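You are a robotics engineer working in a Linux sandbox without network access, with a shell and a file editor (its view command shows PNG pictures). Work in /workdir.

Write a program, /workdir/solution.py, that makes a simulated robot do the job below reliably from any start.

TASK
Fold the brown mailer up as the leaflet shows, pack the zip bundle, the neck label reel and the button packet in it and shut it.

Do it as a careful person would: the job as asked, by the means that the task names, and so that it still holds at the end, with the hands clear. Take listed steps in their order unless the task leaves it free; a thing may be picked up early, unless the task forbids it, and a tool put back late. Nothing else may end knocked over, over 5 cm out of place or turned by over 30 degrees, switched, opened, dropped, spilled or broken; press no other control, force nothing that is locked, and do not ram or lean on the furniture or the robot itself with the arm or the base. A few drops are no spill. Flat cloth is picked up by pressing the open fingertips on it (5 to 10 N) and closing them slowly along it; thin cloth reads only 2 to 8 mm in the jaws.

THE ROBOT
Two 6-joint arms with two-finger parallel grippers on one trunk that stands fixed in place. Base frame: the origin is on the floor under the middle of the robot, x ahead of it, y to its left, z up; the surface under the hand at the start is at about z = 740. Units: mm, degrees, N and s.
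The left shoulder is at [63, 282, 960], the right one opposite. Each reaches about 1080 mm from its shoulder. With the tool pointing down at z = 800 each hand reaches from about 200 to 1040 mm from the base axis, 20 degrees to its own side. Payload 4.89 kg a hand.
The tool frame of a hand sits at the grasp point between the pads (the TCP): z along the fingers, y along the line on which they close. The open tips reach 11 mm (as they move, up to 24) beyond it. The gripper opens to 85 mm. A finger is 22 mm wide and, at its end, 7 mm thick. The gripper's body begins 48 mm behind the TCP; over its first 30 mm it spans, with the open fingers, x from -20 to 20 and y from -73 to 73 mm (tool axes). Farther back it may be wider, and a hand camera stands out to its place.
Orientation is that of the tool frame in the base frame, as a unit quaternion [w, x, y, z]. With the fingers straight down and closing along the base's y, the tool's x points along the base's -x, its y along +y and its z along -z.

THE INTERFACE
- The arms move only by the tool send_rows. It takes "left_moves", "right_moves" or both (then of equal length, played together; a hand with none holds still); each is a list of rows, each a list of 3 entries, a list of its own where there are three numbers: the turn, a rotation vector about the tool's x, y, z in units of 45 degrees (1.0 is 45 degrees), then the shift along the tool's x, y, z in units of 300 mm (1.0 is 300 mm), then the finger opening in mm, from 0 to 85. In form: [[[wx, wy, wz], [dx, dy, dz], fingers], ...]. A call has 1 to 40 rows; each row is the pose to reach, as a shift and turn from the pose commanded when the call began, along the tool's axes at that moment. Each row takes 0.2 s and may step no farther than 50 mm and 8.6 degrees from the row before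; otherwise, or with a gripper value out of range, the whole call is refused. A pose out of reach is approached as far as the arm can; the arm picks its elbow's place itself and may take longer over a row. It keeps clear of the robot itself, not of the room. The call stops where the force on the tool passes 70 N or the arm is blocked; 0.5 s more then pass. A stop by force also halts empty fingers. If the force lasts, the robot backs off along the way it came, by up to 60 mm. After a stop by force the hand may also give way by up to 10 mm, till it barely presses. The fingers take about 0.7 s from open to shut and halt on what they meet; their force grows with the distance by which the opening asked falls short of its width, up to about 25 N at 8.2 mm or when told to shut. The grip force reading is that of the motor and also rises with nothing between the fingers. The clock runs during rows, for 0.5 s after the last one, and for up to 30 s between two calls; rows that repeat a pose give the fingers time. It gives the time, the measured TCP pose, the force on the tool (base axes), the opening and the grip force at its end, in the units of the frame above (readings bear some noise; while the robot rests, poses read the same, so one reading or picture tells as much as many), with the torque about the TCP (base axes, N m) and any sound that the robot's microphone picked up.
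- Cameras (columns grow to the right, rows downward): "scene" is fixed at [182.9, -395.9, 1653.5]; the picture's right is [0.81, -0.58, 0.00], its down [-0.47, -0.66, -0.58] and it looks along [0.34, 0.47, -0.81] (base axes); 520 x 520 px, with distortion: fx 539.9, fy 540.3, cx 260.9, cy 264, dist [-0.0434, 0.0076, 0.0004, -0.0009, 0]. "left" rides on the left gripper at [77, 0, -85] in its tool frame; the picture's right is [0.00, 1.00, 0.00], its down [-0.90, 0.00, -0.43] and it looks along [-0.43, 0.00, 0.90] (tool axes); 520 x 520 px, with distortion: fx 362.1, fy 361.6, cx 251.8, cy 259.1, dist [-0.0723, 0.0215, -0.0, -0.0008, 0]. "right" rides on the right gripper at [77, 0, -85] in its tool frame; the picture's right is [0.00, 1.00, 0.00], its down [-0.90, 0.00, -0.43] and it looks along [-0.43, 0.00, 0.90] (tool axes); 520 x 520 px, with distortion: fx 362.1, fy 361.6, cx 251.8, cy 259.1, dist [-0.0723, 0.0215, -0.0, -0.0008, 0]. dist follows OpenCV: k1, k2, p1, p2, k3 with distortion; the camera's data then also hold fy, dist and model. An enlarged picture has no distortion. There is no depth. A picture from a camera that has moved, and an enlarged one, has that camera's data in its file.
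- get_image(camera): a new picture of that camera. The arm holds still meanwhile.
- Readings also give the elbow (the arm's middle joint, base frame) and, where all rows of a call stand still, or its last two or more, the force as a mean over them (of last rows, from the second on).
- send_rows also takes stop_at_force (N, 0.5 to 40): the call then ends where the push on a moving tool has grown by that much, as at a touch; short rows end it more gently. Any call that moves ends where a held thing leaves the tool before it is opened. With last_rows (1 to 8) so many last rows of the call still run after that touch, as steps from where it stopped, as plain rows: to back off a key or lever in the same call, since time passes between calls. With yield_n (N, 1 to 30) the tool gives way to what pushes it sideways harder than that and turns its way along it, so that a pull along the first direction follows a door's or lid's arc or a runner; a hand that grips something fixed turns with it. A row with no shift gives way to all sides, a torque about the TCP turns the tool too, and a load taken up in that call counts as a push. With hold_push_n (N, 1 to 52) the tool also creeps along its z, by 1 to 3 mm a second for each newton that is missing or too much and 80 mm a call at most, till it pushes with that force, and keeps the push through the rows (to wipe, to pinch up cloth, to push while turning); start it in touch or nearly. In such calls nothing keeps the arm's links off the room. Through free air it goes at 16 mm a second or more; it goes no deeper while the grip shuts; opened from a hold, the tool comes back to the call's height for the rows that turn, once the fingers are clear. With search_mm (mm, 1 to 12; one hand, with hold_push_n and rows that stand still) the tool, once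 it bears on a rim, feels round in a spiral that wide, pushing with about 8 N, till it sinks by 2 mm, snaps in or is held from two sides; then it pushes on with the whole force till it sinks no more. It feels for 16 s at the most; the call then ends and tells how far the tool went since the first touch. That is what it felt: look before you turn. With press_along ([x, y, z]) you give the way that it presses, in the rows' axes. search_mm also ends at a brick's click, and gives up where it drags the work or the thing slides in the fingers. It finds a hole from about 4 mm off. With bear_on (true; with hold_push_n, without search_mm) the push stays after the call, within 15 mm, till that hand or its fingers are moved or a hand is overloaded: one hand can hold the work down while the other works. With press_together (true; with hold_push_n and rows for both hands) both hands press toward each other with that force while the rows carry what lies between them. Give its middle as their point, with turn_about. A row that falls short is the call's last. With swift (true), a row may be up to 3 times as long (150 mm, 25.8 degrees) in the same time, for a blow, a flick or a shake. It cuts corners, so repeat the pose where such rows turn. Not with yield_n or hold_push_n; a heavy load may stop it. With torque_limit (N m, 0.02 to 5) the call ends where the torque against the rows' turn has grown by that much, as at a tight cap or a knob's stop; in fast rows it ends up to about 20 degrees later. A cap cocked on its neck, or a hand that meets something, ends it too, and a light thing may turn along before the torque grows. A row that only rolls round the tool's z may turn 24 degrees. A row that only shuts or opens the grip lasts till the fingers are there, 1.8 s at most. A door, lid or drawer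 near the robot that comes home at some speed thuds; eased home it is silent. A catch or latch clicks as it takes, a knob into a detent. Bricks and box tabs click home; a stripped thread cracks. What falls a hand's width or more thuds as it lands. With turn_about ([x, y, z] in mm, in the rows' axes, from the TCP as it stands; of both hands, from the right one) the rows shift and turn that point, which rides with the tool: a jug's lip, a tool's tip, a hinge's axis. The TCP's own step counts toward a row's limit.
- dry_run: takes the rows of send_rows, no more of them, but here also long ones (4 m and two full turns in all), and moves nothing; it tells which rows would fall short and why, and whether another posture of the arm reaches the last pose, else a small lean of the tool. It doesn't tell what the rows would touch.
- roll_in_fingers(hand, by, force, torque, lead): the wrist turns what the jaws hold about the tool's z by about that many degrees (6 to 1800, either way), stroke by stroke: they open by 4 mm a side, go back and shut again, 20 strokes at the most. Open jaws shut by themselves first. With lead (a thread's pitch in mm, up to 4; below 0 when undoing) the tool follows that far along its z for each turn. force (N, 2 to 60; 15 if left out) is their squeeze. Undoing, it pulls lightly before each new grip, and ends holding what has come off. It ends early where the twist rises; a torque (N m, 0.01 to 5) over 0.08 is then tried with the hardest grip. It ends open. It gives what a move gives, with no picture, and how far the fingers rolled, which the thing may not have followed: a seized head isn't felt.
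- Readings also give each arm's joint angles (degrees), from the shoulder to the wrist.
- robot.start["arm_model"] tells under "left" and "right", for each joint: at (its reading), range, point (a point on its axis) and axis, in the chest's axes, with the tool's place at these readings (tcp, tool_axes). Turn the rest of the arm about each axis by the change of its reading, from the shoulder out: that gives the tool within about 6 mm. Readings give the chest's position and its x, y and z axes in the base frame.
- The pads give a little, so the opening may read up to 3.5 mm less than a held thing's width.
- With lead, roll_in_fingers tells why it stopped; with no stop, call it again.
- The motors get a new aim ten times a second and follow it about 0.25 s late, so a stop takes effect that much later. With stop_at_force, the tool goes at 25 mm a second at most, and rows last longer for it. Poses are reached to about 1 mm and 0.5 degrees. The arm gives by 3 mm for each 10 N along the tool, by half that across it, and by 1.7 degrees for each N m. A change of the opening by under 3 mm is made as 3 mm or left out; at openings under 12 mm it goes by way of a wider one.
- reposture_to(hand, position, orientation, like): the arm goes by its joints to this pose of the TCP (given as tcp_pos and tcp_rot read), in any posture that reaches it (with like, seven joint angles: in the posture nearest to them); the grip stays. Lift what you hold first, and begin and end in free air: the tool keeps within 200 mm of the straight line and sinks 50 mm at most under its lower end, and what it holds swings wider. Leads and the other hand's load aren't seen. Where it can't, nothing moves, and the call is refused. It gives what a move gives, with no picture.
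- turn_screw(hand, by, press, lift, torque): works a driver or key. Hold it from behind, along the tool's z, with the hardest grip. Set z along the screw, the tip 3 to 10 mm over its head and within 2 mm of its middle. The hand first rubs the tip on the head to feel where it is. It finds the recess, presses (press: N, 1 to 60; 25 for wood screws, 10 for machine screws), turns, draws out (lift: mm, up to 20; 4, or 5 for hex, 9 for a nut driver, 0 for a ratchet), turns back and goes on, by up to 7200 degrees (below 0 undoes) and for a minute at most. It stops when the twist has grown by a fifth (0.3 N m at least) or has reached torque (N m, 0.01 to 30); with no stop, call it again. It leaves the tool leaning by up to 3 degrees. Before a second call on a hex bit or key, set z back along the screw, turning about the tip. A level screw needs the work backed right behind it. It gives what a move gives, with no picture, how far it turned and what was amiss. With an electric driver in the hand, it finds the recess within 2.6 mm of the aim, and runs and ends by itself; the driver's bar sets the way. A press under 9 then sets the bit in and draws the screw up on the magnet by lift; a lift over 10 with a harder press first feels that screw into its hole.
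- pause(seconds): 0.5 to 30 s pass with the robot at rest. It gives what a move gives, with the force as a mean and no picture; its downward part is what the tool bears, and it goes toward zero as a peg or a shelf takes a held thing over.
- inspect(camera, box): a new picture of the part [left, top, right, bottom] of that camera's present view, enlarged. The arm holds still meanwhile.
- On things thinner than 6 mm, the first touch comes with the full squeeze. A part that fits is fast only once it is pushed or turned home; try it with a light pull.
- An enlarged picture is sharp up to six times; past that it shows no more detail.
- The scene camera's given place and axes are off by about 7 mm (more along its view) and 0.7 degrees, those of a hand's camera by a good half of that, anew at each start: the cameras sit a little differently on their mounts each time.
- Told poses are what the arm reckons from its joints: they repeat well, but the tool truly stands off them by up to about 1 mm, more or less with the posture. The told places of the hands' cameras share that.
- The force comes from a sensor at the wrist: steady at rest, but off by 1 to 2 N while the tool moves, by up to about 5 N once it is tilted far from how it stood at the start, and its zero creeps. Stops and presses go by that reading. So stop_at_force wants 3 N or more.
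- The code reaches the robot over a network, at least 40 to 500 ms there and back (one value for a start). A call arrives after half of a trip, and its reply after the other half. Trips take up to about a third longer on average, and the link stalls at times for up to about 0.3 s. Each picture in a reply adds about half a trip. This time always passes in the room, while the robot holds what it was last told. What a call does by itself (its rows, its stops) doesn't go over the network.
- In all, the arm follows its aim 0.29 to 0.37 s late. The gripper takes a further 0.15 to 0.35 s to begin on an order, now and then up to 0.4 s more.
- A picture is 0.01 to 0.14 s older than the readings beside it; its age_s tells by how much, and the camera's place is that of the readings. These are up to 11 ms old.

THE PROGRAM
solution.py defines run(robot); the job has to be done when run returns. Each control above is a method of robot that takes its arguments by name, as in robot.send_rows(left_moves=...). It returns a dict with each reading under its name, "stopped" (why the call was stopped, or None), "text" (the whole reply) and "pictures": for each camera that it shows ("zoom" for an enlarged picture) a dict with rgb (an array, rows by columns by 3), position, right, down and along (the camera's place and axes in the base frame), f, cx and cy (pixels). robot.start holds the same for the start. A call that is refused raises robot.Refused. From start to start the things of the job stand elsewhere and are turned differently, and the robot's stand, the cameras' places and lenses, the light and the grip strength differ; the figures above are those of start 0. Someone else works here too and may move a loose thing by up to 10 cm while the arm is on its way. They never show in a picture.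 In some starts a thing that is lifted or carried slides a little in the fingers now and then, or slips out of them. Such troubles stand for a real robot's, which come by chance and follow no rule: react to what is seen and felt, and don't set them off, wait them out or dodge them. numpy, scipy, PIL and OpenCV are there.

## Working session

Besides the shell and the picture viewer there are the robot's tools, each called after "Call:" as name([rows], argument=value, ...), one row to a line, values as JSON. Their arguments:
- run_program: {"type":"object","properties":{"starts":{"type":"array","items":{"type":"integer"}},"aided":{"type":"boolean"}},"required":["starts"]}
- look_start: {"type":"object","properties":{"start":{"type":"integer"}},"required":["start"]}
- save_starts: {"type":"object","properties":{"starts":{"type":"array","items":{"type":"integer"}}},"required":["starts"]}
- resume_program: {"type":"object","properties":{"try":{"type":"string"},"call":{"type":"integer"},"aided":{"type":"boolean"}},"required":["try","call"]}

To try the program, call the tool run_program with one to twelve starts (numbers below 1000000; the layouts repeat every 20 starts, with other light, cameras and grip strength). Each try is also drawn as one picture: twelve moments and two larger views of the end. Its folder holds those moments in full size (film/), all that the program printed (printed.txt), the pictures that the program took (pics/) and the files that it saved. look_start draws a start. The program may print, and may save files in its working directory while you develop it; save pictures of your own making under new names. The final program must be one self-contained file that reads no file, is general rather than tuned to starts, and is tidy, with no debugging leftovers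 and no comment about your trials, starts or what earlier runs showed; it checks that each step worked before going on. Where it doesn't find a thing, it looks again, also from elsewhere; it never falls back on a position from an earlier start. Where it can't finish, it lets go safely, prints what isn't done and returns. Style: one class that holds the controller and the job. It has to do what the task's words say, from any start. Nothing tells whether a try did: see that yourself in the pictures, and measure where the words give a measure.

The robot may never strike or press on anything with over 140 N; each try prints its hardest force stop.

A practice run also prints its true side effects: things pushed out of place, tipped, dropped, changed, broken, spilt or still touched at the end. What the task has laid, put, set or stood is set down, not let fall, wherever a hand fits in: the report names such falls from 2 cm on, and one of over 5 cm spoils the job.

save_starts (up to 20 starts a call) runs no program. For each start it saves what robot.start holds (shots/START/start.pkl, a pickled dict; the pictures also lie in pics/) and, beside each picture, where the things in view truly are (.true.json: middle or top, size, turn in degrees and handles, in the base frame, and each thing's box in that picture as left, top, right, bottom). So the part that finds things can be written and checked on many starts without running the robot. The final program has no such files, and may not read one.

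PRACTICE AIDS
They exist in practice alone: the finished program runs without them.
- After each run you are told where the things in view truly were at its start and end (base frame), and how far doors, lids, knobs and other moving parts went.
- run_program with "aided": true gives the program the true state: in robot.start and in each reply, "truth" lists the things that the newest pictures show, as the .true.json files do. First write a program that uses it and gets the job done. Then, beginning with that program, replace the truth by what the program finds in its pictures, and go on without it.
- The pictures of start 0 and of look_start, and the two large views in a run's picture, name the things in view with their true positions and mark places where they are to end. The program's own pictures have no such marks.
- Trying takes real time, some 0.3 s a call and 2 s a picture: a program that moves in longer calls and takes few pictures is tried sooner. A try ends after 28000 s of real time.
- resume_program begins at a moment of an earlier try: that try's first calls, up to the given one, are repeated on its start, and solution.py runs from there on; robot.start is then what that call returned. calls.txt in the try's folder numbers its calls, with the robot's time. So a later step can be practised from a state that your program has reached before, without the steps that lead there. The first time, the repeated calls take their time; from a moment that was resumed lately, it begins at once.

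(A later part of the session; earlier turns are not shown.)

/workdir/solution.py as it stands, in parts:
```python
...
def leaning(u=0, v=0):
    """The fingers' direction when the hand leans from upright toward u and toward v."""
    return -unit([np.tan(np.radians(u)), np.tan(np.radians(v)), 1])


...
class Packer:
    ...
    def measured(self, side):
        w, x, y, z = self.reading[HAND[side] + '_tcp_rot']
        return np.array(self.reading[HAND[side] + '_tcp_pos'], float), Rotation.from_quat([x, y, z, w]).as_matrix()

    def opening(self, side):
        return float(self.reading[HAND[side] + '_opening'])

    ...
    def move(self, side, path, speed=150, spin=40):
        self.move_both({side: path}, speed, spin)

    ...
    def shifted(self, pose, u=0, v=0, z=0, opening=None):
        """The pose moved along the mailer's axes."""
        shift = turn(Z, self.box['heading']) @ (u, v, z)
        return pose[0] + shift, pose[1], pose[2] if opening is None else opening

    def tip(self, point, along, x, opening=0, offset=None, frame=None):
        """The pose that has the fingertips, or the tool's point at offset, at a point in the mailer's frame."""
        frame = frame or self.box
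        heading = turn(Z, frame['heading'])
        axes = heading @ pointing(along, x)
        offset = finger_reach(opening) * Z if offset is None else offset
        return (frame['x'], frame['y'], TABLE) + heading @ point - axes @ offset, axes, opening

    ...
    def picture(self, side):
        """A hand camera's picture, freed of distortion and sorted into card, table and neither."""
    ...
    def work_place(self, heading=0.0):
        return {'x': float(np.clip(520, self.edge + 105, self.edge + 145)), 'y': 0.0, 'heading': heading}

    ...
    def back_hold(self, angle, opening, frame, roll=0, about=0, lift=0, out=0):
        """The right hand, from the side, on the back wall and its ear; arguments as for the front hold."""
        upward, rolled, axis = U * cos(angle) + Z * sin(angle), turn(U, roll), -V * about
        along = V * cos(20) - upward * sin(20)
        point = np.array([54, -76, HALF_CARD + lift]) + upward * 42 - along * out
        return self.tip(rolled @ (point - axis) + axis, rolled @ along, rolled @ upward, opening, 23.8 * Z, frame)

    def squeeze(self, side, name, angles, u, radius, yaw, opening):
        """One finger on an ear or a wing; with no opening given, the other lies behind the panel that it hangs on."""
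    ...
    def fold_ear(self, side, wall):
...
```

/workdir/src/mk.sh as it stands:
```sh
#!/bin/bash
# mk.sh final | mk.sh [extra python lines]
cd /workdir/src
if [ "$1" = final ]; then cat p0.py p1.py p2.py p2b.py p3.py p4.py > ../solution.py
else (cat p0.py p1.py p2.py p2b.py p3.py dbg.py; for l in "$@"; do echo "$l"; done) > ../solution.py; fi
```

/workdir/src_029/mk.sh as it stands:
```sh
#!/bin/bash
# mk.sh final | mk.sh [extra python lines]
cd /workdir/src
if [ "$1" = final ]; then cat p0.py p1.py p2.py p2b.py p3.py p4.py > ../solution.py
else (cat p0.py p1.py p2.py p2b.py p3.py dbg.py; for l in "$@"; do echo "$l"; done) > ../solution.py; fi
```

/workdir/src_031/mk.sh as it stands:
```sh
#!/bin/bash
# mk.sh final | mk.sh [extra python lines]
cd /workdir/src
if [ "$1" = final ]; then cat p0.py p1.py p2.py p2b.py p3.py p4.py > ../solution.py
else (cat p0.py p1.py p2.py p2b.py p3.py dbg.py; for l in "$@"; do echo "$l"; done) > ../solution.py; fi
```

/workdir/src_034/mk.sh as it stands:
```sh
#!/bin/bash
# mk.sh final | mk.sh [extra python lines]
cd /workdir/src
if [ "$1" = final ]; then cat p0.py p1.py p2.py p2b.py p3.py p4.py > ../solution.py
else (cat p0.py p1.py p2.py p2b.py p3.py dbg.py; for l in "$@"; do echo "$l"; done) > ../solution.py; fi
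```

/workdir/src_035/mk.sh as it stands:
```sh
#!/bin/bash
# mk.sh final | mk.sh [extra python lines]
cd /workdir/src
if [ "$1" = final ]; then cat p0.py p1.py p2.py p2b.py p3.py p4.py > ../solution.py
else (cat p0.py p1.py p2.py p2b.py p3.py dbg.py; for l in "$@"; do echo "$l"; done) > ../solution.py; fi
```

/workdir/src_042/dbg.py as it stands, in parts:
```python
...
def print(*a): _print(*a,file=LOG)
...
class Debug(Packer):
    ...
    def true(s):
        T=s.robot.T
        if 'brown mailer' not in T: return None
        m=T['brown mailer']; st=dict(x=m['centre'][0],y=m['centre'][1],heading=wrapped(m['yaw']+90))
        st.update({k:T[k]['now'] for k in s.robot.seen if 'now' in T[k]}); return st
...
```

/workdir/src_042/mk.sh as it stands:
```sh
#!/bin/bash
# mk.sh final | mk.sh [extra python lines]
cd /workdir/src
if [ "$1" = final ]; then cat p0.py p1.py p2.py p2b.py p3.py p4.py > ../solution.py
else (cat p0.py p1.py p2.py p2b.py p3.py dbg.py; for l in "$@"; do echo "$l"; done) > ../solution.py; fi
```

```bash
cd /workdir/src; sed -n 278,362p p3.py; cat p2.py p2b.py
```

```text
            return self.tip(np.maximum(point, (-np.inf, -np.inf, 6)), leaning(0, -45), -U)

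        self.box['back'] += self.box.pop('rocked', 0)
        self.unsure = ['back', 'rocked']
        start = min(self.box['back'] - 13, 60)
        hold = self.tip((9, 159, 3), leaning(0, 33), V, 70)
        self.press_down(1, hold, 45, [self.shifted(hold, v=40, z=170), self.shifted(hold, z=107)])
        first = push(start, 0)
        self.move(-1, [self.shifted(first, v=-130, z=150), self.shifted(first, v=-130), first], 200)
        self.move(-1, [push(angle) for angle in (45, 60, 70, 80, 95, 110, 125, 139) if angle > start], 120)
        self.wait(14)
        self.move(-1, [push(angle, 0) for angle in (125, 110, 95, 80, 66)] + [self.shifted(push(66, 0), v=-150, z=30)])
        self.stop_pressing(1, 110, 30)
        self.box['back'] = 78
        self.look()
        return self.box['back'] > 68 and self.box.pop('rocked') < 6

    # ------------------------------------------------------------------ closing the sides

    def back_hold(self, angle, opening, frame, roll=0, about=0, lift=0, out=0):
        """The right hand, from the side, on the back wall and its ear; arguments as for the front hold."""
        upward, rolled, axis = U * cos(angle) + Z * sin(angle), turn(U, roll), -V * about
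        along = V * cos(20) - upward * sin(20)
        point = np.array([54, -76, HALF_CARD + lift]) + upward * 42 - along * out
        return self.tip(rolled @ (point - axis) + axis, rolled @ along, rolled @ upward, opening, 23.8 * Z, frame)

    def squeeze(self, side, name, angles, u, radius, yaw, opening):
        """One finger on an ear or a wing; with no opening given, the other lies behind the panel that it hangs on."""
        parent, (_, hinge), _, _ = PANELS[name]
        along = np.array([sin(yaw) * sin(60), -side * cos(yaw) * sin(60), -cos(60)])
        finger = np.sign(-pointing(along, Z)[0, 1] * u)
        point, normal = outer_face(name, angles, u, hinge + side * radius)
        if opening is None:
            corner = self.in_base_frame(outer_face(parent, angles, u, hinge + side * HALF_CARD)[0])
            opening = 20
            for _ in range(4):
                position, axes, _ = self.against(point, normal, along, Z, opening, finger)
                opening = opening / 2 + (position - corner) @ axes[:, 1] * finger + 0.5
        return self.against(point, normal, along, Z, opening, finger)

    def turn_in(self, side, at, last):
        """Creases an ear or a wing to the last angle; at(angle, opening, farther from the hinge) gives the poses.

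        An open fingertip curls under a push from outside, so the first bend is made with the fingers shut.
        """
        wide = at(100)[2] + 6
        self.move(side, [at(angle, 0, -2) for angle in (0, 20, 40, 60, 80, 105)], 60)
        self.move(side, [at(80, 0, -2), at(55, 0, -2), at(42, wide, 3)[:2] + (0,)], 80)
        self.grip(side, wide)
        self.move(side, [at(60, wide, 3), at(80, wide, 1.5), at(102, wide)], 50)
        self.move(side, [at(angle) for angle in (116, 131, last)], 40)
        self.wait(3)
        position, _, opening = self.aim[side]
        jammed = np.linalg.norm(self.measured(side)[0] - position) > 5 or abs(self.opening(side) - opening) > 7
        free = at(70, wide)
        self.move(side, [at(125), at(98, wide), free, self.shifted(free, v=side * 55, z=15)], 100)
        if jammed:
            raise Setback('the fingers jammed on an ear or a wing')

    def fold_ear(self, side, wall):
        name, end = f'{HAND[side]} {wall} ear', 1 if wall == 'back' else -1

        def at(angle, opening=None, farther=0, standing=max(self.box[wall], 88)):
            yaw = np.interp(angle, (40, 148), (0, 16)) if wall == 'back' else 0
            radius = np.interp(angle, (102, 148), (39, 42)) + farther
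            return self.squeeze(side, name, {wall: standing, name: angle}, 82 * end, radius, yaw, opening)

        if self.box.get(name, 0) < 70:
            first = at(0, 0, -2, self.box[wall] - 3)
            self.move(side, [self.shifted(first, 14 * end, side * 35, 10), self.shifted(first, u=14 * end)], 200)
            self.turn_in(side, at, 148)
            self.box[name] = 85

    def on_inner_wall(self, side, angle, roll, lean, radius, opening=None):
        """The inner finger on the inner wall; with no opening given, the outer one lies behind the outer wall."""
        angles = {HAND[side] + ' outer': angle, HAND[side] + ' top': roll / 2}
        point, normal = outer_face(HAND[side] + ' inner', angles, -12, side * (171.2 + radius))
        along = leaning(0, side * lean)
        if opening is None:
            opening = 30
            for _ in range(4):
                position, axes, _ = self.against(point, normal, along, -U, opening, -side)
                other = position + axes @ (0, side * opening / 2, finger_reach(opening))
                opening += (95.2 - side * self.in_mailer_frame(other)[1]) / cos(lean)
        return self.against(point, normal, along, -U, opening, -side)
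    # ------------------------------------------------------------------ seeing

    def picture(self, side):
        """A hand camera's picture, freed of distortion and sorted into card, table and neither."""
        shot = self.robot.get_image(camera=HAND[side])['pictures'][HAND[side]]
        lens = np.array([[shot['f'], 0, shot['cx']], [0, shot.get('fy') or shot['f'], shot['cy']], [0, 0, 1.0]])
        rgb = np.asarray(shot['rgb'], np.float32)
        if shot.get('dist') is not None:
            rgb = cv2.undistort(rgb, lens, np.array(shot['dist'], float))
        rgb = cv2.GaussianBlur(rgb, (0, 0), 0.9) + 4
        light = rgb.mean(2)
        tint = np.log(rgb[..., :2] / rgb[..., 2:])
        if side not in self.table_tint:
            bright = tint[light > 0.6 * np.percentile(light, 80)]
            counts, bins = np.histogram(bright[:, 0], np.arange(-0.6, 1.2, 0.02))
            counts = np.convolve(counts, [1, 2, 3, 2, 1], 'same')
            palest = bins[np.argmax(counts > 0.4 * counts.max())]
            self.table_tint[side] = np.median(bright[np.abs(bright[:, 0] - palest - 0.03) < 0.08], axis=0)
        red, green = np.moveaxis(tint - self.table_tint[side], 2, 0)
        brown = red / 0.36
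        neutral = np.abs(brown) < 0.3
        light /= np.percentile(light[neutral], 75) if neutral.any() else 130
        card = (brown > 0.55) & (green > 0.35 * red) & (light > 0.2)
        table = (np.abs(brown) < 0.45) & (light > 0.5)
        return SimpleNamespace(side=side, lens=lens, position=np.array(shot['position'], float),
                               axes=np.array([shot['right'], shot['down'], shot['along']], float).T,
                               light=light, red=red, green=green, brown=brown,
                               evidence=card.astype(np.float32) - table)

    def camera(self, view, state=None):
        """The view's projection matrix, with the camera's mounting error taken out."""
        state = {**self.mounting, **(state or {})}
        error = np.array([state.get((view.side, i), 0.0) for i in range(6)])
        axes = view.axes @ Rotation.from_rotvec(np.radians(error[3:])).as_matrix()
        return view.lens @ axes.T @ np.c_[np.eye(3), -(view.position + view.axes @ error[:3])]

    @staticmethod
    def project(camera, points):
        image = points @ camera[:, :3].T + camera[:, 3]
        return image[..., :2] / np.maximum(image[..., 2:], 20)

    def ground_map(self, view, corner, pitch, height=TABLE):
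        """The homography from a grid on a level plane (columns along x, rows along y) to the view's pixels."""
        return self.camera(view) @ np.array([[pitch, 0, corner[0]], [0, pitch, corner[1]], [0, 0, height], [0, 0, 1]])

    @staticmethod
    def flattened(image, homography, size, fill=0.0):
        flat = cv2.warpPerspective(image.astype(np.float32), homography, size, borderValue=fill,
                                   flags=cv2.INTER_LINEAR | cv2.WARP_INVERSE_MAP)
        columns, rows = np.meshgrid(np.arange(size[0]), np.arange(size[1]))
        flat[homography[2, 0] * columns + homography[2, 1] * rows + homography[2, 2] < 20] = fill
        return flat

    def silhouette(self, camera, state, shape):
        mask = np.zeros(shape, np.uint8)
        for name, (rotation, offset) in placed_panels(state).items():
            corners = np.array([(u, v, z) for u, v in PANELS[name][3] for z in (-HALF_CARD, HALF_CARD)])
            pixels = np.clip(self.project(camera, corners @ rotation.T + offset), -4000, 4000)
            cv2.fillConvexPoly(mask, cv2.convexHull(np.int32(np.round(pixels * 8))), 1, shift=3)
        return mask

    def agreement(self, views, state):
        """The share of the mailer's outline, as it would look in this state, that the views show as card."""
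        inside = np.concatenate([view.evidence[self.silhouette(self.camera(view), state, view.light.shape) > 0]
                                 for view in views])
        return inside.sum(), (inside > 0).sum() / max((inside != 0).sum(), 1)

    def search_pose(self, views, state, reach, headings):
        """The place and heading, within reach of the state's, at which the silhouette covers most card."""
        pitch, margin = 4.0, int(reach / 4)
        half = 100 + margin
        corner, size = np.array([state['x'], state['y']]) - half * pitch, (2 * half + 1,) * 2
        maps = [self.ground_map(view, corner, pitch) for view in views]
        evidence = [self.flattened(view.evidence, h, size) for view, h in zip(views, maps)]
        best = (-np.inf, state)
        for change in headings:
            trial, score = {**state, 'heading': wrapped(state['heading'] + change)}, 0
            for view, homography, seen in zip(views, maps, evidence):
                to_grid = np.linalg.inv(homography) @ self.camera(view)
                shape = self.silhouette(to_grid * 1000 * np.sign(to_grid[2] @ [state['x'], state['y'], TABLE, 1]),
                                        trial, size)
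                template = shape[margin:-margin, margin:-margin].astype(np.float32)
                score = score + cv2.matchTemplate(seen, template, cv2.TM_CCORR)
            _, peak, _, (column, row) = cv2.minMaxLoc(score)
            if peak > best[0]:
                best = peak, {**trial, 'x': state['x'] + (column - margin) * pitch,
                              'y': state['y'] + (row - margin) * pitch}
        return best[1]

    def outline_matches(self, view, state, width):
        """Points of the model's silhouette, each with its normal and the card's edge found along that normal."""
        camera = self.camera(view, state)
        mask = self.silhouette(camera, state, view.light.shape).astype(np.float32)
        steps = np.arange(-width - 3, width + 3.1, 0.5)
        matches = {}
        for name, (rotation, offset) in placed_panels(state).items():
            corners = np.array([(u, v, 0.0) for u, v in PANELS[name][3]])
            edges = list(zip(corners, np.roll(corners, -1, 0)))
            shares = [(np.arange(n) + 0.5) / n for n in (int(np.linalg.norm(b - a) / 6) for a, b in edges)]
            points = np.vstack([a + share[:, None] * (b - a) for (a, b), share in zip(edges, shares)])
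            along = np.vstack([np.tile(unit(b - a), (len(share), 1)) for (a, b), share in zip(edges, shares)])
            points, along = np.vstack([points, points]), np.vstack([along, -along])

            def seen(local):
                return self.project(camera, local @ rotation.T + offset)

            tangent = seen(points + along) - seen(points)
            normals = tangent[:, ::-1] * (1, -1) / np.maximum(np.linalg.norm(tangent, axis=1), 1e-6)[:, None]
            points[:, 2] = HALF_CARD * np.sign(((seen(points + Z) - seen(points)) * normals).sum(1))
            pixels = seen(points)

            def profile(image, distances):
                at = pixels[:, None] + normals[:, None] * distances[:, None]
                return map_coordinates(image, [at[..., 1], at[..., 0]], order=1, cval=np.nan)

            covered = profile(mask, np.array([-3, 1.5, 3, 5, 7]))
            free = (covered[:, 0] > 0.5) & (covered[:, 1:] < 0.5).all(1)
            points, pixels, normals = points[free], pixels[free], normals[free]
            if not len(points):
                continue
            brown, evidence = profile(view.brown, steps), profile(view.evidence, steps)
            crossing = ((brown[:, 6:-7] >= 0.5) & (brown[:, 7:-6] < 0.5)
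                        & (evidence[:, :-13] > 0.5) & (evidence[:, 13:] < -0.5))
            nearest = np.where(crossing, np.abs(steps[6:-7]), np.inf).argmin(1) + 6
            found = np.nonzero(crossing.any(1))[0]
            before, after = brown[found, nearest[found]], brown[found, nearest[found] + 1]
            distance = steps[nearest[found]] + 0.5 * (before - 0.5) / (before - after)
            matches[name] = points[found], normals[found], (pixels[found] * normals[found]).sum(1) + distance
        return matches

    def fit(self, views, state, spread):
        """Fits the parts of the state named in spread (name: how far it may be off) to the card's edges."""
        names, sigma = list(spread), np.array(list(spread.values()), float)
        prior = np.array([state.get(name, 0.0) for name in names])
        values, errors = prior.copy(), np.zeros(0)
        for width in (14, 10, 7, 5, 4, 3, 3):
            matches = [self.outline_matches(view, {**state, **dict(zip(names, values))}, width) for view in views]

            def residuals(trial):
                trial = {**state, **dict(zip(names, trial))}
                frames, parts = placed_panels(trial), [np.zeros(0)]
                for view, found in zip(views, matches):
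                    camera = self.camera(view, trial)
                    for name, (points, normals, target) in found.items():
                        pixels = self.project(camera, points @ frames[name][0].T + frames[name][1])
                        parts.append((pixels * normals).sum(1) - target)
                return np.concatenate(parts)

            errors = residuals(values)
            slopes = np.stack([(residuals(values + 0.05 * step) - errors) / 0.05 for step in np.eye(len(names))], 1)
            change = np.zeros(len(names))
            for _ in range(4):
                weights = 0.25 / (1 + ((errors + slopes @ change) / (0.3 * width)) ** 2)
                change = np.linalg.solve(slopes.T @ (weights[:, None] * slopes) + np.diag(sigma ** -2.0),
                                         (prior - values) / sigma ** 2 - slopes.T @ (weights * errors))
            values += change
            errors = errors + slopes @ change
        return {**state, **dict(zip(names, values))}, int((np.abs(errors) < 1.5).sum())

    def find_table_edge(self, views):
        """The x of the table's front edge: the straight step in brightness that runs along y in every view."""
        corner, pitch, size = (200, -500), 2.0, (200, 540)
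        strength = 0
        for view in views:
            homography = self.ground_map(view, corner, pitch)
            usable = cv2.erode(np.uint8((view.evidence <= 0) & (view.light > 0.1)), np.ones((9, 9)), borderValue=0)
            seen = self.flattened(usable, homography, size) > 0.99
            layers = self.flattened(np.dstack([np.log(view.light), 2 * view.red]), homography, size)
            slope = cv2.blur(np.gradient(layers, axis=1), (1, 15))
            step = np.minimum(np.linalg.norm(slope, axis=2), 0.05)
            strength = strength + (step * seen).sum(0) / np.maximum(seen.sum(0), 60)
        sharp = strength - cv2.blur(strength[None], (15, 1))[0]
        return corner[0] + pitch * float(np.argmax(sharp))

    def find_item(self, view, name):
        """The item's middle and the direction of its long side, or None where the view does not show it whole."""
        length, width = GOODS[name]
        if name == 'zip bundle':
            mask = (view.red - view.green > 0.5) & (view.green < 0.25)
        elif name == 'button packet':
            mask = view.red < -0.45
        else:
            mask = (view.light < 0.4) & (np.abs(view.brown) < 0.6)
        pitch, size = 1.5, (560, 560)
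        corner = view.position[:2] + 300 * view.axes[:2, 2] - 420
        homography = self.ground_map(view, corner, pitch, TABLE + GOODS_HEIGHT / 2)
        flat = np.uint8(self.flattened(mask, homography, size) > 0.5)
        unseen = self.flattened(np.pad(np.ones((514, 514)), 3), homography, size) < 0.5
        orange = self.flattened(view.brown > 1.2, homography, size) > 0.5
        flat = cv2.morphologyEx(flat, cv2.MORPH_OPEN, np.ones((2, 2)))
        gap = 33 if name == 'zip bundle' else 5
        count, labels = cv2.connectedComponents(
            cv2.dilate(flat, cv2.getStructuringElement(cv2.MORPH_ELLIPSE, (gap, gap))))
        best = None
        for label in range(1, count):
            blob = (labels == label) & (flat > 0)
            if blob.sum() * pitch ** 2 < 0.2 * length * width or (cv2.dilate(np.uint8(blob), None) > 0)[unseen].any():
                continue
            hull = cv2.convexHull(np.int32(np.argwhere(blob)[:, ::-1]))
            middle, sides, angle = cv2.minAreaRect(hull)
            if sides[0] < sides[1]:
                sides, angle = sides[::-1], angle + 90
            misfit = np.abs(np.array(sides) * pitch - (length + 2, width + 3)).max()
            if name == 'neck label reel' and orange[cv2.fillConvexPoly(np.zeros_like(flat), hull, 1) > 0].sum() <= 20:
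                continue
            if misfit < 16 and (best is None or misfit < best.misfit):
                best = SimpleNamespace(at=corner + pitch * (np.array(middle) - 0.5), yaw=wrapped(angle, 180),
                                       misfit=misfit)
        return best

    def low_view(self):
        """A picture from low on the left, in which a lid that gapes shows above the side wall."""
        self.move(1, [self.tip((15, 190, 290), leaning(0, 25), V, 85), self.tip((15, 170, 170), leaning(0, 40), V, 85)])
        view = self.picture(1)
        self.move(1, [self.tip((15, 190, 290), leaning(0, 25), V, 85), self.view_pose(1)])
        return view

    def with_best_angles(self, views, state):
        """Tries all angles for the panels that were worked on; in doubt they are as expected."""
        for name in self.unsure:
            expected = self.box.get(name, 0)
            state = max(({**state, name: angle} for angle in (expected, *range(0, 116, 5))),
                        key=lambda trial: self.agreement(views, trial)[0] - 4 * abs(trial[name] - expected))
        return state

    def refined(self, views, state):
        spread = {'x': 20, 'y': 20, 'heading': 8}
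        for _ in range(2 if self.unsure else 0):
            state = self.with_best_angles(views, self.fit(views, state, spread)[0])
        spread.update({name: 6 for name in (*PANELS, *self.unsure) if name != 'floor' and 'inner' not in name})
        return self.fit(views, state, spread)

    def look(self, sides=HAND, reach=40, low=False):
        """Measures where the mailer is and how its panels stand; returns the views."""
        for wide in (False, len(sides) > 1, False):
            self.stand_back(sides)
            views = [self.picture(side) for side in sides]
            headings = range(-180, 180, 6) if wide else np.linspace(-reach / 5, reach / 5, int(reach / 8) * 2 + 1)
            guesses = [self.box, self.with_best_angles(views, self.box)]
            guesses = [self.search_pose(views, guess, 200 if wide else reach, headings)
                       for guess in guesses[:1 + (guesses[0] != guesses[1])]]
            if low:
                views.append(self.low_view())
            state, support = max((self.refined(views, guess) for guess in guesses),
                                 key=lambda found: self.agreement(views, found[0])[0])
            if support > 80 * len(views) and self.agreement(views, state)[1] > 0.9:
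                self.box = state
                if not wide:
                    self.unsure = []
                    return views
        raise Setback('the mailer was not found as it should be')

    def survey(self):
        """Finds the blank, the table's edge and the goods, and learns from the blank how the cameras are mounted."""
        axes = pointing(leaning(10, 0), -U)
        for x, y in ((500, 50), (600, 0), (430, 100)):
            self.move_both({side: [(np.array([x, y + side * 220, TABLE + 390]), axes, 85)] for side in HAND}, 230)
            views = [self.picture(side) for side in HAND]
            self.box = self.search_pose(views, {'x': x + 60, 'y': y, 'heading': 0}, 240, range(-180, 180, 5))
            self.stand_back(HAND)
            views += [self.picture(side) for side in HAND]
            spread = {'x': 30, 'y': 30, 'heading': 10}
            state, _ = self.fit(views, self.box, spread)
            mounting = {(side, i): 4 if i < 3 else 0.4 for side in HAND for i in range(6)}
            state, support = self.fit(views, state, {**spread, **mounting})
            if support > 400:
                self.mounting = {key: state[key] for key in mounting}
                self.box = {key: state[key] for key in spread}
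                self.edge = self.find_table_edge(views)
                self.note_goods(views[::-1])
                return
        raise Setback('the flat mailer was not found')

    def note_goods(self, views):
        """Remembers where the views show the goods; returns the names of those seen."""
        seen = {}
        for name in GOODS:
            finds = [found for found in (self.find_item(view, name) for view in views) if found]
            if finds:
                seen[name] = min(finds, key=lambda found: found.misfit)
        self.goods.update(seen)
        return set(seen)

    def search_for(self, name):
        """Looks over the table from one place after another till the item is seen."""
        places = [(self.edge + ahead, y) for y in (-480, -300, -120, 120, 380) for ahead in (110, 270)]
        if name in self.goods:
            places.sort(key=lambda place: np.linalg.norm(self.goods[name].at - place))
        for x, y in places:
            side = 1 if y > 0 else -1
            self.stand_back(HAND)
            self.move(side, [(np.array([x, y, TABLE + 380]), pointing(leaning(10, 0), -U), 85)], 230)
            if name in self.note_goods([self.picture(side)]):
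                self.stand_back(HAND)
                return
        raise Setback(f'the {name} was not found')
```

```bash
cd /workdir/src; cat exp44.py res.py dbg.py; ls ../runs | tail -30; cat ../runs/044_start103/log.txt | head -150
```

```text
def run(robot):
    try:
        P=Debug(robot); P.edge=450; frame=P.work_place(); P.box=dict(frame,front=82,back=87)
        t=P.true(); print('START',t)
        P.aim[1]=P.tip((60,185,150),leaning(0,50),Z); print('offset',P.measured(1)[0]-P.aim[1][0],P.opening(1))
        def hold(tilted=False):
            if tilted: return P.back_hold(80, 0, frame, roll=7, about=150, lift=8)
            return P.back_hold(87, 0, frame, lift=-2)
        P.aim[-1]=hold(); print('offset',P.measured(-1)[0]-P.aim[-1][0],P.opening(-1))
        d=P.measured(1)[0]-P.aim[1][0]; P.box['x']+=d[0]; P.box['y']+=d[1]; P.aim[1]=P.tip((60,185,150),leaning(0,50),Z)
        for wall in ('back','front'): P.fold_ear(1,wall)
        P.raise_flap(1,hold)
    except Exception: print(traceback.format_exc())

def resumed(robot,d,state,look=None):
    P=Debug(robot); d='/workdir/runs/'+d
    for k,v in pickle.load(open(f'{d}/state_{state:03d}.pkl','rb')).items(): setattr(P,k,v)
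    if look is not None:
        P.box=[L for L in pickle.load(open(d+'/looks.pkl','rb'))['looks'] if L['pics'][-1][0]==look][0]['after']
        for h in HAND: P.aim[h]=(*P.measured(h),0 if P.opening(h)<5 else min(85,P.opening(h)))
    return P


# ---------------- practice wrapper (not part of the final program)
import pickle, traceback
np.set_printoptions(suppress=True,precision=1,linewidth=250)
LOG=open('log.txt','w',buffering=1); _print=print
def print(*a): _print(*a,file=LOG)
TN={'front wall':'front','back wall':'back','lid':'lid','tuck flap':'tuck flap'}
for _h in ('left','right'):
    TN.update({f'{_h} front ear':f'{_h} front ear',f'{_h} back ear':f'{_h} back ear',f'{_h} lid wing':f'{_h} wing',f'{_h} outer wall':f'{_h} outer',f'{_h} wall top':f'{_h} top',f'{_h} inner wall':f'{_h} inner'})
def short(k): return ''.join(w[0] for w in k.split()[:-1])+{'wing':'W','outer':'O','top':'T','inner':'I','lid':'Lid','flap':'F'}.get(k.split()[-1],k.split()[-1][0])
class Spy:
    def __init__(s,robot): s.r=robot; s.start=robot.start; s.Refused=robot.Refused; s.n=0; s.T={}; s.seen=[]; s.take(robot.start)
    def take(s,r):
        t=r.get('truth')
        if t:
            if isinstance(t,dict): t=t['things']
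            s.seen=[]
            for x in t: k=x['name'].replace('brown mailer ',''); k=TN.get(k,k); s.T[k]=x; s.seen.append(k)
        return r
    def __getattr__(s,name):
        def f(**kw): s.n+=1; return s.take(getattr(s.r,name)(**kw))
        return f
class Debug(Packer):
    TRUTH=False; VERBOSE=(); HOLDER_PICS=False
    def __init__(s,robot): super().__init__(Spy(robot)); s.box=dict(x=0,y=0,heading=0); s.stage=''; s.looks=[]; s.pics=[]
    def true(s):
        T=s.robot.T
        if 'brown mailer' not in T: return None
        m=T['brown mailer']; st=dict(x=m['centre'][0],y=m['centre'][1],heading=wrapped(m['yaw']+90))
        st.update({k:T[k]['now'] for k in s.robot.seen if 'now' in T[k]}); return st
    def angs(s,st): return ' '.join(f'{short(k)}={st[k]:.0f}' for k in (*PANELS,'rocked') if k in st and abs(st[k])>1.5)
    def tr(s):
        t=s.true()
        if not t: return ''
        m=s.robot.T['brown mailer']; return f"c{s.in_mailer_frame((t['x'],t['y']))} z{m['centre'][2]-740:.0f} h{t['heading']-s.box['heading']:.0f} "+s.angs(t)
    def send(s,rows,**o):
        r=super().send(rows,**o); M=turn(Z,-s.box['heading']); import sys
        f=sys._getframe(1)
        while f.f_code.co_name in ('move','move_both','grip','touch'): f=f.f_back
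        print(f'  #{s.robot.n} {f.f_code.co_name}:{f.f_lineno}',*[f"|{HAND[h][0]} p{np.r_[s.in_mailer_frame(s.measured(h)[0]),s.measured(h)[0][2]-740].round()} e{M@(s.measured(h)[0]-s.aim[h][0])} F{(M@s.reading[HAND[h]+'_force']).round()} o{s.opening(h):.1f}" for h in rows],s.tr(),*([] if not r else ['STOP '+('touch' if 'changed by as' in r else r[:110])]),*re.findall(r'heard:.*',s.reading.get('text') or ''))
        return r
    def picture(s,side):
        v=super().picture(side); s.pics.append((s.robot.n,side)); s.seen_all=getattr(s,'seen_all',{}); s.seen_all.update(s.true() or {}); return v
    def look(s,sides=HAND,reach=40,low=False):
        unsure=list(s.unsure)
        before=dict(s.box); s.seen_all={}; k=len(s.pics); err=None; s.last_look=None
        if s.TRUTH:
            s.stand_back(sides); views=[s.picture(h) for h in sides]
            if len(sides)==1: s.picture(-list(sides)[0])
            s.box={**before,**{k:v for k,v in s.seen_all.items() if 'inner' not in k}}
        else:
            try: views=super().look(sides,reach,low)
            except Setback as e: err=e
        t=dict(s.seen_all)
        s.looks.append(dict(stage=s.stage,before=before,after=dict(s.box),true=t,pics=s.pics[k:],sides=list(sides),unsure=list(unsure),reach=reach,low=low))
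        pickle.dump(dict(looks=s.looks,tint=s.table_tint,mounting=s.mounting,edge=s.edge),open('looks.pkl','wb'))
        print(f'LOOK #{s.robot.n} {s.stage}',np.array([s.box[k] for k in ('x','y','heading')]),s.angs(s.box),s.last_look and '(%d %.2f)'%s.last_look,
              *([] if s.TRUTH or not t else ['ERR',np.array([s.box[k]-t[k] for k in ('x','y','heading')]),' '.join(f'{short(k)}{s.box[k]-t[k]:+.0f}' for k in PANELS if k in t and k in s.box and abs(s.box[k]-t[k])>3)]))
        if err: raise err
        return views
    def refined(s,views,state):
        r=super().refined(views,state); s.last_look=(r[1],s.agreement(views,r[0])[1]); return r
    def note_goods(s,views):
        r=super().note_goods(views); print('GOODS',{k[:3]:(s.goods[k].at,round(s.goods[k].yaw),*([s.goods[k].at-s.robot.T[k]['centre'][:2]] if k in s.robot.T else [])) for k in r}); return r
    def attempt(s,step,*a):
        s.stage=step.__name__+''.join(f' {x}' for x in a)
        if type(s.robot.r).__name__=='M': s.robot.r.tag=s.stage
        print(f"== {s.stage} t={s.reading['time']:.0f} call {s.robot.n} edge {s.edge}")
        pickle.dump({k:getattr(s,k) for k in ('box','goods','edge','mounting','table_tint','aim')},open(f'state_{s.robot.n:03d}.pkl','wb'))
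        def once(*a):
            r=step(*a); print('RESULT',s.stage,r); return r
        return super().attempt(once,*a)
def run(robot):
    P=Debug(robot)
    if type(robot).__name__=='M': robot.attach(P,globals())
    try: P.do_job()
    except Exception: print(traceback.format_exc()); _print('CRASH')
035_start72
035_start76
035_start77
035_start81
035_start86
035_start94
035_start99
036_start67
037_start67
038_start67
039_start67
039_start82
039_start85
039_start88
040_start88
041_start88
042_start100
042_start103
042_start104
042_start107
042_start108
042_start109
042_start110
042_start112
042_start113
042_start115
042_start117
042_start118
043_start103
044_start103
START {'x': 553.0, 'y': 1.0, 'heading': 0.0, 'right back ear': 0.0, 'right wing': 0.0, 'right outer': 0.1, 'back': 86.9, 'right top': 0.2, 'left wing': 1.3, 'right front ear': -0.9, 'lid': 0.4, 'right inner': -0.0, 'front': 82.7, 'left back ear': -1.0}
offset [-1.   1.7 -0.5] 0.0
offset [-1.8 -1.1  1.6] 2.9
  #1 fold_ear:970 |l p[ 86. 147.  40.] e[ 0.1 -0.6 -0.2] F[ 0. -1. -1.] o0.0 c[-1.  -0.7] z2 h0 b=87
  #2 turn_in:947 |l p[ 16. 108.  43.] e[-0.3 -0.1  0.2] F[ 1.  1. -0.] o0.0 c[-4.  -2.7] z2 h2 b=87 lbe=104 rbe=2
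  #3 turn_in:948 |l p[ 58. 145.  41.] e[-0.3 -0.9  0.2] F[-0. -2. -1.] o0.0 c[-2.  -1.7] z2 h1 b=87 lbe=52
  #4 turn_in:949 |l p[ 58. 145.  41.] e[-0.1 -0.4  0.4] F[-0. -2. -1.] o44.4 c[-2.  -1.7] z2 h0 b=87 lbe=52
  #5 turn_in:950 |l p[ 37. 111.  41.] e[ 0.4 -0.4 -0.1] F[-0. -0. -1.] o44.4 c[-2.  -1.7] z2 h0 b=87 lbe=101
  #6 turn_in:951 |l p[41. 82. 42.] e[-0.1 -0.4  0.1] F[-1. -0. -0.] o35.7 c[-1.  -1.7] z2 h0 b=87 lbe=146
  #8 turn_in:956 |l p[ 44. 185.  56.] e[-0.1 -0.6 -0.5] F[-0. -2. -0.] o44.4 c[-1.  -1.7] z2 h0 b=87 lbe=84
  #9 fold_ear:970 |l p[-89. 146.  38.] e[-0.3 -1.2  0. ] F[ 0. -2. -1.] o0.0 c[-1.  -1.7] z2 h0 b=87
  #10 turn_in:947 |l p[-19. 108.  42.] e[ 0.5 -0.3 -0.1] F[-1. -0. -1.] o0.0 c[ -1.  -11.7] z3 h0 b=88 lfe=87 lbe=84
  #11 turn_in:948 |l p[-58. 145.  41.] e[ 0.5 -0.7 -0. ] F[-0. -2. -1.] o0.0 c[ -1.  -11.7] z2 h0 b=87 lfe=43 lbe=84
  #12 turn_in:949 |l p[-58. 145.  41.] e[ 0.5 -0.9 -0. ] F[-0. -2. -1.] o45.2 c[ -1.  -11.7] z2 h0 b=87 lfe=43 lbe=84
  #13 turn_in:950 |l p[-40. 107.  42.] e[ 0.6 -0.5  0. ] F[1. 0. 0.] o45.5 c[ -3.  -11.7] z2 h1 b=87 lfe=86 lbe=84
  #14 turn_in:951 |l p[-46.  83.  42.] e[-3.1  5.4  0. ] F[-13.  23.   2.] o29.3 c[ -2.  -26.7] z3 h6 b=90 lfe=98 lbe=84 rbe=7
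  #16 turn_in:956 |l p[-46. 183.  56.] e[-0.5 -0.9  0.2] F[-0. -2. -1.] o44.7 c[ -1.  -11.7] z2 h0 b=87 lfe=56
Traceback (most recent call last):
  File "solution.py", line 1345, in run
    for wall in ('back','front'): P.fold_ear(1,wall)
                                  ~~~~~~~~~~^^^^^^^^
  File "solution.py", line 971, in fold_ear
    self.turn_in(side, at, 148)
    ~~~~~~~~~~~~^^^^^^^^^^^^^^^
  File "solution.py", line 958, in turn_in
    raise Setback('the fingers jammed on an ear or a wing')
<run_path>.Setback: the fingers jammed on an ear or a wing
```

```bash
cd /workdir/src; cat > exp45.py <<'EOF'
def run(robot):
    try:
        P=Debug(robot); P.edge=450; frame=P.work_place(); P.box=dict(frame,front=82,back=87)
        t=P.true(); print('START',t)
        P.aim[1]=P.tip((60,185,150),leaning(0,50),Z)
        def hold(tilted=False):
            if tilted: return P.back_hold(80, 0, frame, roll=7, about=150, lift=8)
            return P.back_hold(87, 0, frame, lift=-2)
        P.aim[-1]=hold()
        d=P.measured(1)[0]-P.aim[1][0]; P.box['x']+=d[0]; P.box['y']+=d[1]; P.aim[1]=P.tip((60,185,150),leaning(0,50),Z)
        print('BOX',P.box)
        P.fold_ear(1,'back')
        side,wall=1,'front'; name,end='left front ear',-1
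        def at(angle, opening=None, farther=0, standing=88):
            radius = np.interp(angle, (102, 148), (39, 42)) + farther
            return P.squeeze(side, name, {wall: standing, name: angle}, 82 * end, radius, 0, opening)
        first = at(0, 0, -2, P.box[wall] - 3)
        P.move(side, [P.shifted(first, 14 * end, side * 35, 10), P.shifted(first, u=14 * end)], 200)
        P.picture(1)
        for a in (0,7,14,20,27,34,40,50,60,70,80,92,105):
            P.move(side,[at(a,0,-2)],60); print('   angle',a,'holderF',np.round(P.reading['right_force']),'open',P.opening(-1))
            if a in (20,40,60): P.picture(1)
    except Exception: print(traceback.format_exc())
EOF
./mk.sh "$(cat exp45.py)"
```

```text
(no output)
```

Call:
resume_program(try="042_start103", call=84, aided=true)

```text
start 103: the program ran to its end; ended at 261 s after 26 calls; force stops 0; side effects: trims box left front ear is still touched; trims box back is still touched; trims box right back ear is still touched; picture: runs/045_start103/film.png
truly, at the start (base frame, mm): brown mailer middle [581.0, 27.0, 741.0], turned -97.0 degrees; zip bundle middle [717.0, 321.0, 748.0], turned -153.0 degrees; brown mailer inside top [585.0, 27.0, 743.0], turned -97.0 degrees; neck label reel middle [536.0, -265.0, 748.0], turned -2.0 degrees; button packet middle [698.0, -345.0, 748.0], turned 25.0 degrees; brown mailer left wall top middle [602.0, 194.0, 741.0], turned to 0.0 degrees (shut 90.0, open 0.0); brown mailer left inner wall middle [607.0, 232.0, 741.0], turned to 0.0 degrees (shut 90.0, open 0.0); brown mailer left outer wall middle [597.0, 155.0, 741.0], turned to -0.0 degrees (shut 90.0, open 0.0); brown mailer left front ear middle [508.0, 152.0, 741.0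], turned to -0.0 degrees (shut 90.0, open 0.0); brown mailer left back ear middle [683.0, 129.0, 741.0], turned to 0.0 degrees (shut 90.0, open 0.0); brown mailer front wall middle [492.0, 39.0, 741.0], turned to 0.0 degrees (shut 90.0, open 0.0); brown mailer back wall middle [670.0, 16.0, 741.0], turned to -0.0 degrees (shut 90.0, open 0.0); brown mailer left lid wing middle [770.0, 112.0, 741.0], turned to 0.0 degrees (shut 90.0, open 0.0); brown mailer right inner wall middle [554.0, -177.0, 741.0], turned to 0.0 degrees (shut 90.0, open 0.0); brown mailer right wall top middle [559.0, -139.0, 741.0], turned to 0.0 degrees (shut 90.0, open 0.0); brown mailer lid middle [757.0, 4.0, 741.0], turned to -0.0 degrees (shut 90.0, open 0.0)
truly, at the end (base frame, mm): brown mailer middle [553.0, -9.0, 743.0], turned -90.0 degrees; zip bundle middle [728.0, 390.0, 748.0], turned 180.0 degrees; brown mailer inside top [557.0, -9.0, 745.0], turned -90.0 degrees; neck label reel middle [530.0, -390.0, 748.0], turned 30.0 degrees; brown mailer right back ear middle [609.0, -123.0, 776.0], turned to 0.4 degrees (shut 90.0, open 0.0); brown mailer left front ear middle [525.0, 81.0, 777.0], turned to 87.8 degrees (shut 90.0, open 0.0); brown mailer left outer wall middle [553.0, 120.0, 743.0], turned to -0.9 degrees (shut 90.0, open 0.0); brown mailer left back ear middle [585.0, 83.0, 778.0], turned to 84.4 degrees (shut 90.0, open 0.0); brown mailer left wall top middle [553.0, 158.0, 743.0], turned to 0.0 degrees (shut 90.0, open 0.0); brown mailer right lid wing middle [614.0, -118.0, 864.0], turned to 0.0 degrees (shut 90.0, open 0.0); brown mailer right outer wall middle [553.0, -138.0, 743.0], turned to 0.4 degrees (shut 90.0, open 0.0); brown mailer back wall middle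 [609.0, -10.0, 778.0], turned to 88.1 degrees (shut 90.0, open 0.0); brown mailer left inner wall middle [553.0, 197.0, 743.0], turned to 1.1 degrees (shut 90.0, open 0.0); brown mailer right wall top middle [553.0, -177.0, 743.0], turned to 0.2 degrees (shut 90.0, open 0.0); brown mailer right front ear middle [501.0, -124.0, 778.0], turned to -0.8 degrees (shut 90.0, open 0.0); brown mailer left lid wing middle [613.0, 98.0, 865.0], turned to 1.3 degrees (shut 90.0, open 0.0)
truly, parts that move: brown mailer left wall top turns from 90 (shut) to 0 (open) degrees: 0 at the start, 0 to 0 on the way, 0 at the end; brown mailer left inner wall turns from 90 (shut) to 0 (open) degrees: 0 at the start, 0 to 1.1 on the way, 1.1 at the end; brown mailer left outer wall turns from 90 (shut) to 0 (open) degrees: -0 at the start, -1.1 to 0.2 on the way, -0.9 at the end; brown mailer left front ear turns from 90 (shut) to 0 (open) degrees: -0 at the start, -0.7 to 87.8 on the way, 87.8 at the end; brown mailer left back ear turns from 90 (shut) to 0 (open) degrees: 0 at the start, -1 to 146.6 on the way, 84.4 at the end; brown mailer front wall turns from 90 (shut) to 0 (open) degrees: 0 at the start, 0 to 82.7 on the way, 82.7 at the end; brown mailer back wall turns from 90 (shut) to 0 (open) degrees: -0 at the start, -0 to 89.2 on the way, 88.1 at the end; brown mailer left lid wing turns from 90 (shut) to 0 (open) degrees: 0 at the start, 0 to 1.3 on the way, 1.3 at the end
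```

```bash
cd /workdir; cp final_042.py solution.py; cat runs/045_start103/log.txt; ls runs/045_start103/pics
```

```text
START {'x': 553.0, 'y': 1.0, 'heading': 0.0, 'right back ear': 0.0, 'right wing': 0.0, 'right outer': 0.1, 'back': 86.9, 'right top': 0.2, 'left wing': 1.3, 'right front ear': -0.9, 'lid': 0.4, 'right inner': -0.0, 'front': 82.7, 'left back ear': -1.0}
BOX {'x': np.float64(554.0), 'y': np.float64(1.6657969386706384), 'heading': 0.0, 'front': 82, 'back': 87}
  #1 fold_ear:970 |l p[ 85. 147.  39.] e[-0.2 -0.6 -0.7] F[-0. -1. -1.] o0.0 c[-1.  -1.7] z2 h0 b=87
  #2 turn_in:947 |l p[ 16. 108.  42.] e[ 0.3 -0.2 -0.2] F[1. 0. 0.] o0.0 c[-4.  -2.7] z2 h2 b=87 lbe=106 rbe=2
  #3 turn_in:948 |l p[ 58. 145.  41.] e[ 0.4 -0.5 -0.1] F[-0. -2. -0.] o0.0 c[-2.  -1.7] z2 h1 b=87 lbe=52
  #4 turn_in:949 |l p[ 58. 145.  41.] e[-0.  -0.5  0.2] F[-1. -2. -1.] o44.4 c[-2.  -1.7] z2 h0 b=87 lbe=52
  #5 turn_in:950 |l p[ 37. 111.  42.] e[ 0.1 -0.   0.5] F[ 0.  0. -1.] o44.4 c[-2.  -1.7] z2 h0 b=87 lbe=101
  #6 turn_in:951 |l p[41. 82. 42.] e[ 0.2 -0.1  0.7] F[-1. -0. -1.] o35.7 c[-1.  -1.7] z2 h0 b=87 lbe=147
  #8 turn_in:956 |l p[ 44. 185.  56.] e[-0.1 -0.7  0. ] F[ 0. -2. -1.] o44.4 c[-1.  -1.7] z2 h0 b=87 lbe=84
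  #9 run:1352 |l p[-89. 147.  39.] e[-0.4 -1.   0.3] F[ 0. -1. -1.] o0.0 c[-1.  -1.7] z2 h0 b=87
  #11 run:1355 |l p[-69. 147.  41.] e[ 0.1 -0.8  0. ] F[-1. -2. -1.] o0.0 c[-1.  -1.7] z2 h0 b=87 lfe=6 lbe=84
   angle 0 holderF [2. 0. 8.] open 2.9
  #12 run:1355 |l p[-64. 148.  41.] e[-0.1 -0.6 -0.2] F[-0. -2. -1.] o0.0 c[ 0.  -0.7] z2 h-1 b=87 lfe=7 lbe=84
   angle 7 holderF [2. 0. 8.] open 3.2
  #13 run:1355 |l p[-59. 148.  41.] e[ 0.1 -1.1 -0.5] F[-2. -1. -1.] o0.0 c[ 1.  -0.7] z2 h-1 b=87 lfe=10 lbe=84
   angle 14 holderF [ 2. -0.  8.] open 3.2
  #14 run:1355 |l p[-55. 149.  42.] e[-0.3 -0.5  0.3] F[-1. -1. -0.] o0.0 c[ 1.  -0.7] z2 h-1 b=88 lfe=11 lbe=84
   angle 20 holderF [2. 0. 8.] open 3.2
  #16 run:1355 |l p[-50. 148.  42.] e[-0.  -0.3  0.1] F[-2. -1. -1.] o0.0 c[2.  0.3] z2 h-1 b=88 lfe=14 lbe=84 rbe=-2
   angle 27 holderF [3. 0. 8.] open 3.2
  #17 run:1355 |l p[-45. 146.  42.] e[-0.  -0.3 -0. ] F[-2.  0. -1.] o0.0 c[2.  0.3] z3 h-1 b=88 lfe=21 lbe=84 rbe=-2
   angle 34 holderF [3. 0. 8.] open 3.2
  #18 run:1355 |l p[-40. 144.  42.] e[ 0.5 -0.6  0.1] F[-1.  0. -1.] o0.0 c[ 2.  -0.7] z3 h-1 b=89 lfe=28 lbe=84 rbe=-2
   angle 40 holderF [ 3. -0.  8.] open 3.2
  #20 run:1355 |l p[-34. 140.  42.] e[-0.3 -0.5 -0.1] F[-1.  0. -1.] o0.0 c[ 1.  -0.7] z3 h-1 b=89 lfe=39 lbe=84
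   angle 50 holderF [ 2. -1.  8.] open 3.2
  #21 run:1355 |l p[-29. 135.  42.] e[-0.1 -1.1 -0.3] F[-1. -1. -1.] o0.0 c[ 5.  -7.7] z3 h-4 b=89 lfe=36 lbe=84 rbe=-2
   angle 60 holderF [ 2. -1.  2.] open 4.9
  #23 run:1355 |l p[-25. 130.  42.] e[-0.  -0.8 -0.1] F[-2. -0. -1.] o0.0 c[  0.  -10.7] z4 h-1 b=88 lfe=52 lbe=84
   angle 70 holderF [ 3. -2.  1.] open 2.9
  #24 run:1355 |l p[-22. 124.  42.] e[-0.1 -0.6 -0.2] F[-1. -0. -1.] o0.0 c[  0.  -10.7] z3 h0 b=88 lfe=62 lbe=84
   angle 80 holderF [ 3. -2.  1.] open 2.9
  #25 run:1355 |l p[-20. 115.  42.] e[-0.3 -1.2 -0.3] F[-1. -0. -1.] o0.0 c[ -1.  -10.7] z3 h0 b=88 lfe=76 lbe=84
   angle 92 holderF [ 2. -2.  1.] open 2.9
  #26 run:1355 |l p[-19. 108.  43.] e[ 0.2 -0.3 -0. ] F[-1. -0. -1.] o0.0 c[ -1.  -10.7] z3 h0 b=88 lfe=88 lbe=84
   angle 105 holderF [ 3. -2.  1.] open 2.9
122_left.json
122_left.png
127_left.json
127_left.png
131_left.json
131_left.png
135_left.json
135_left.png
```

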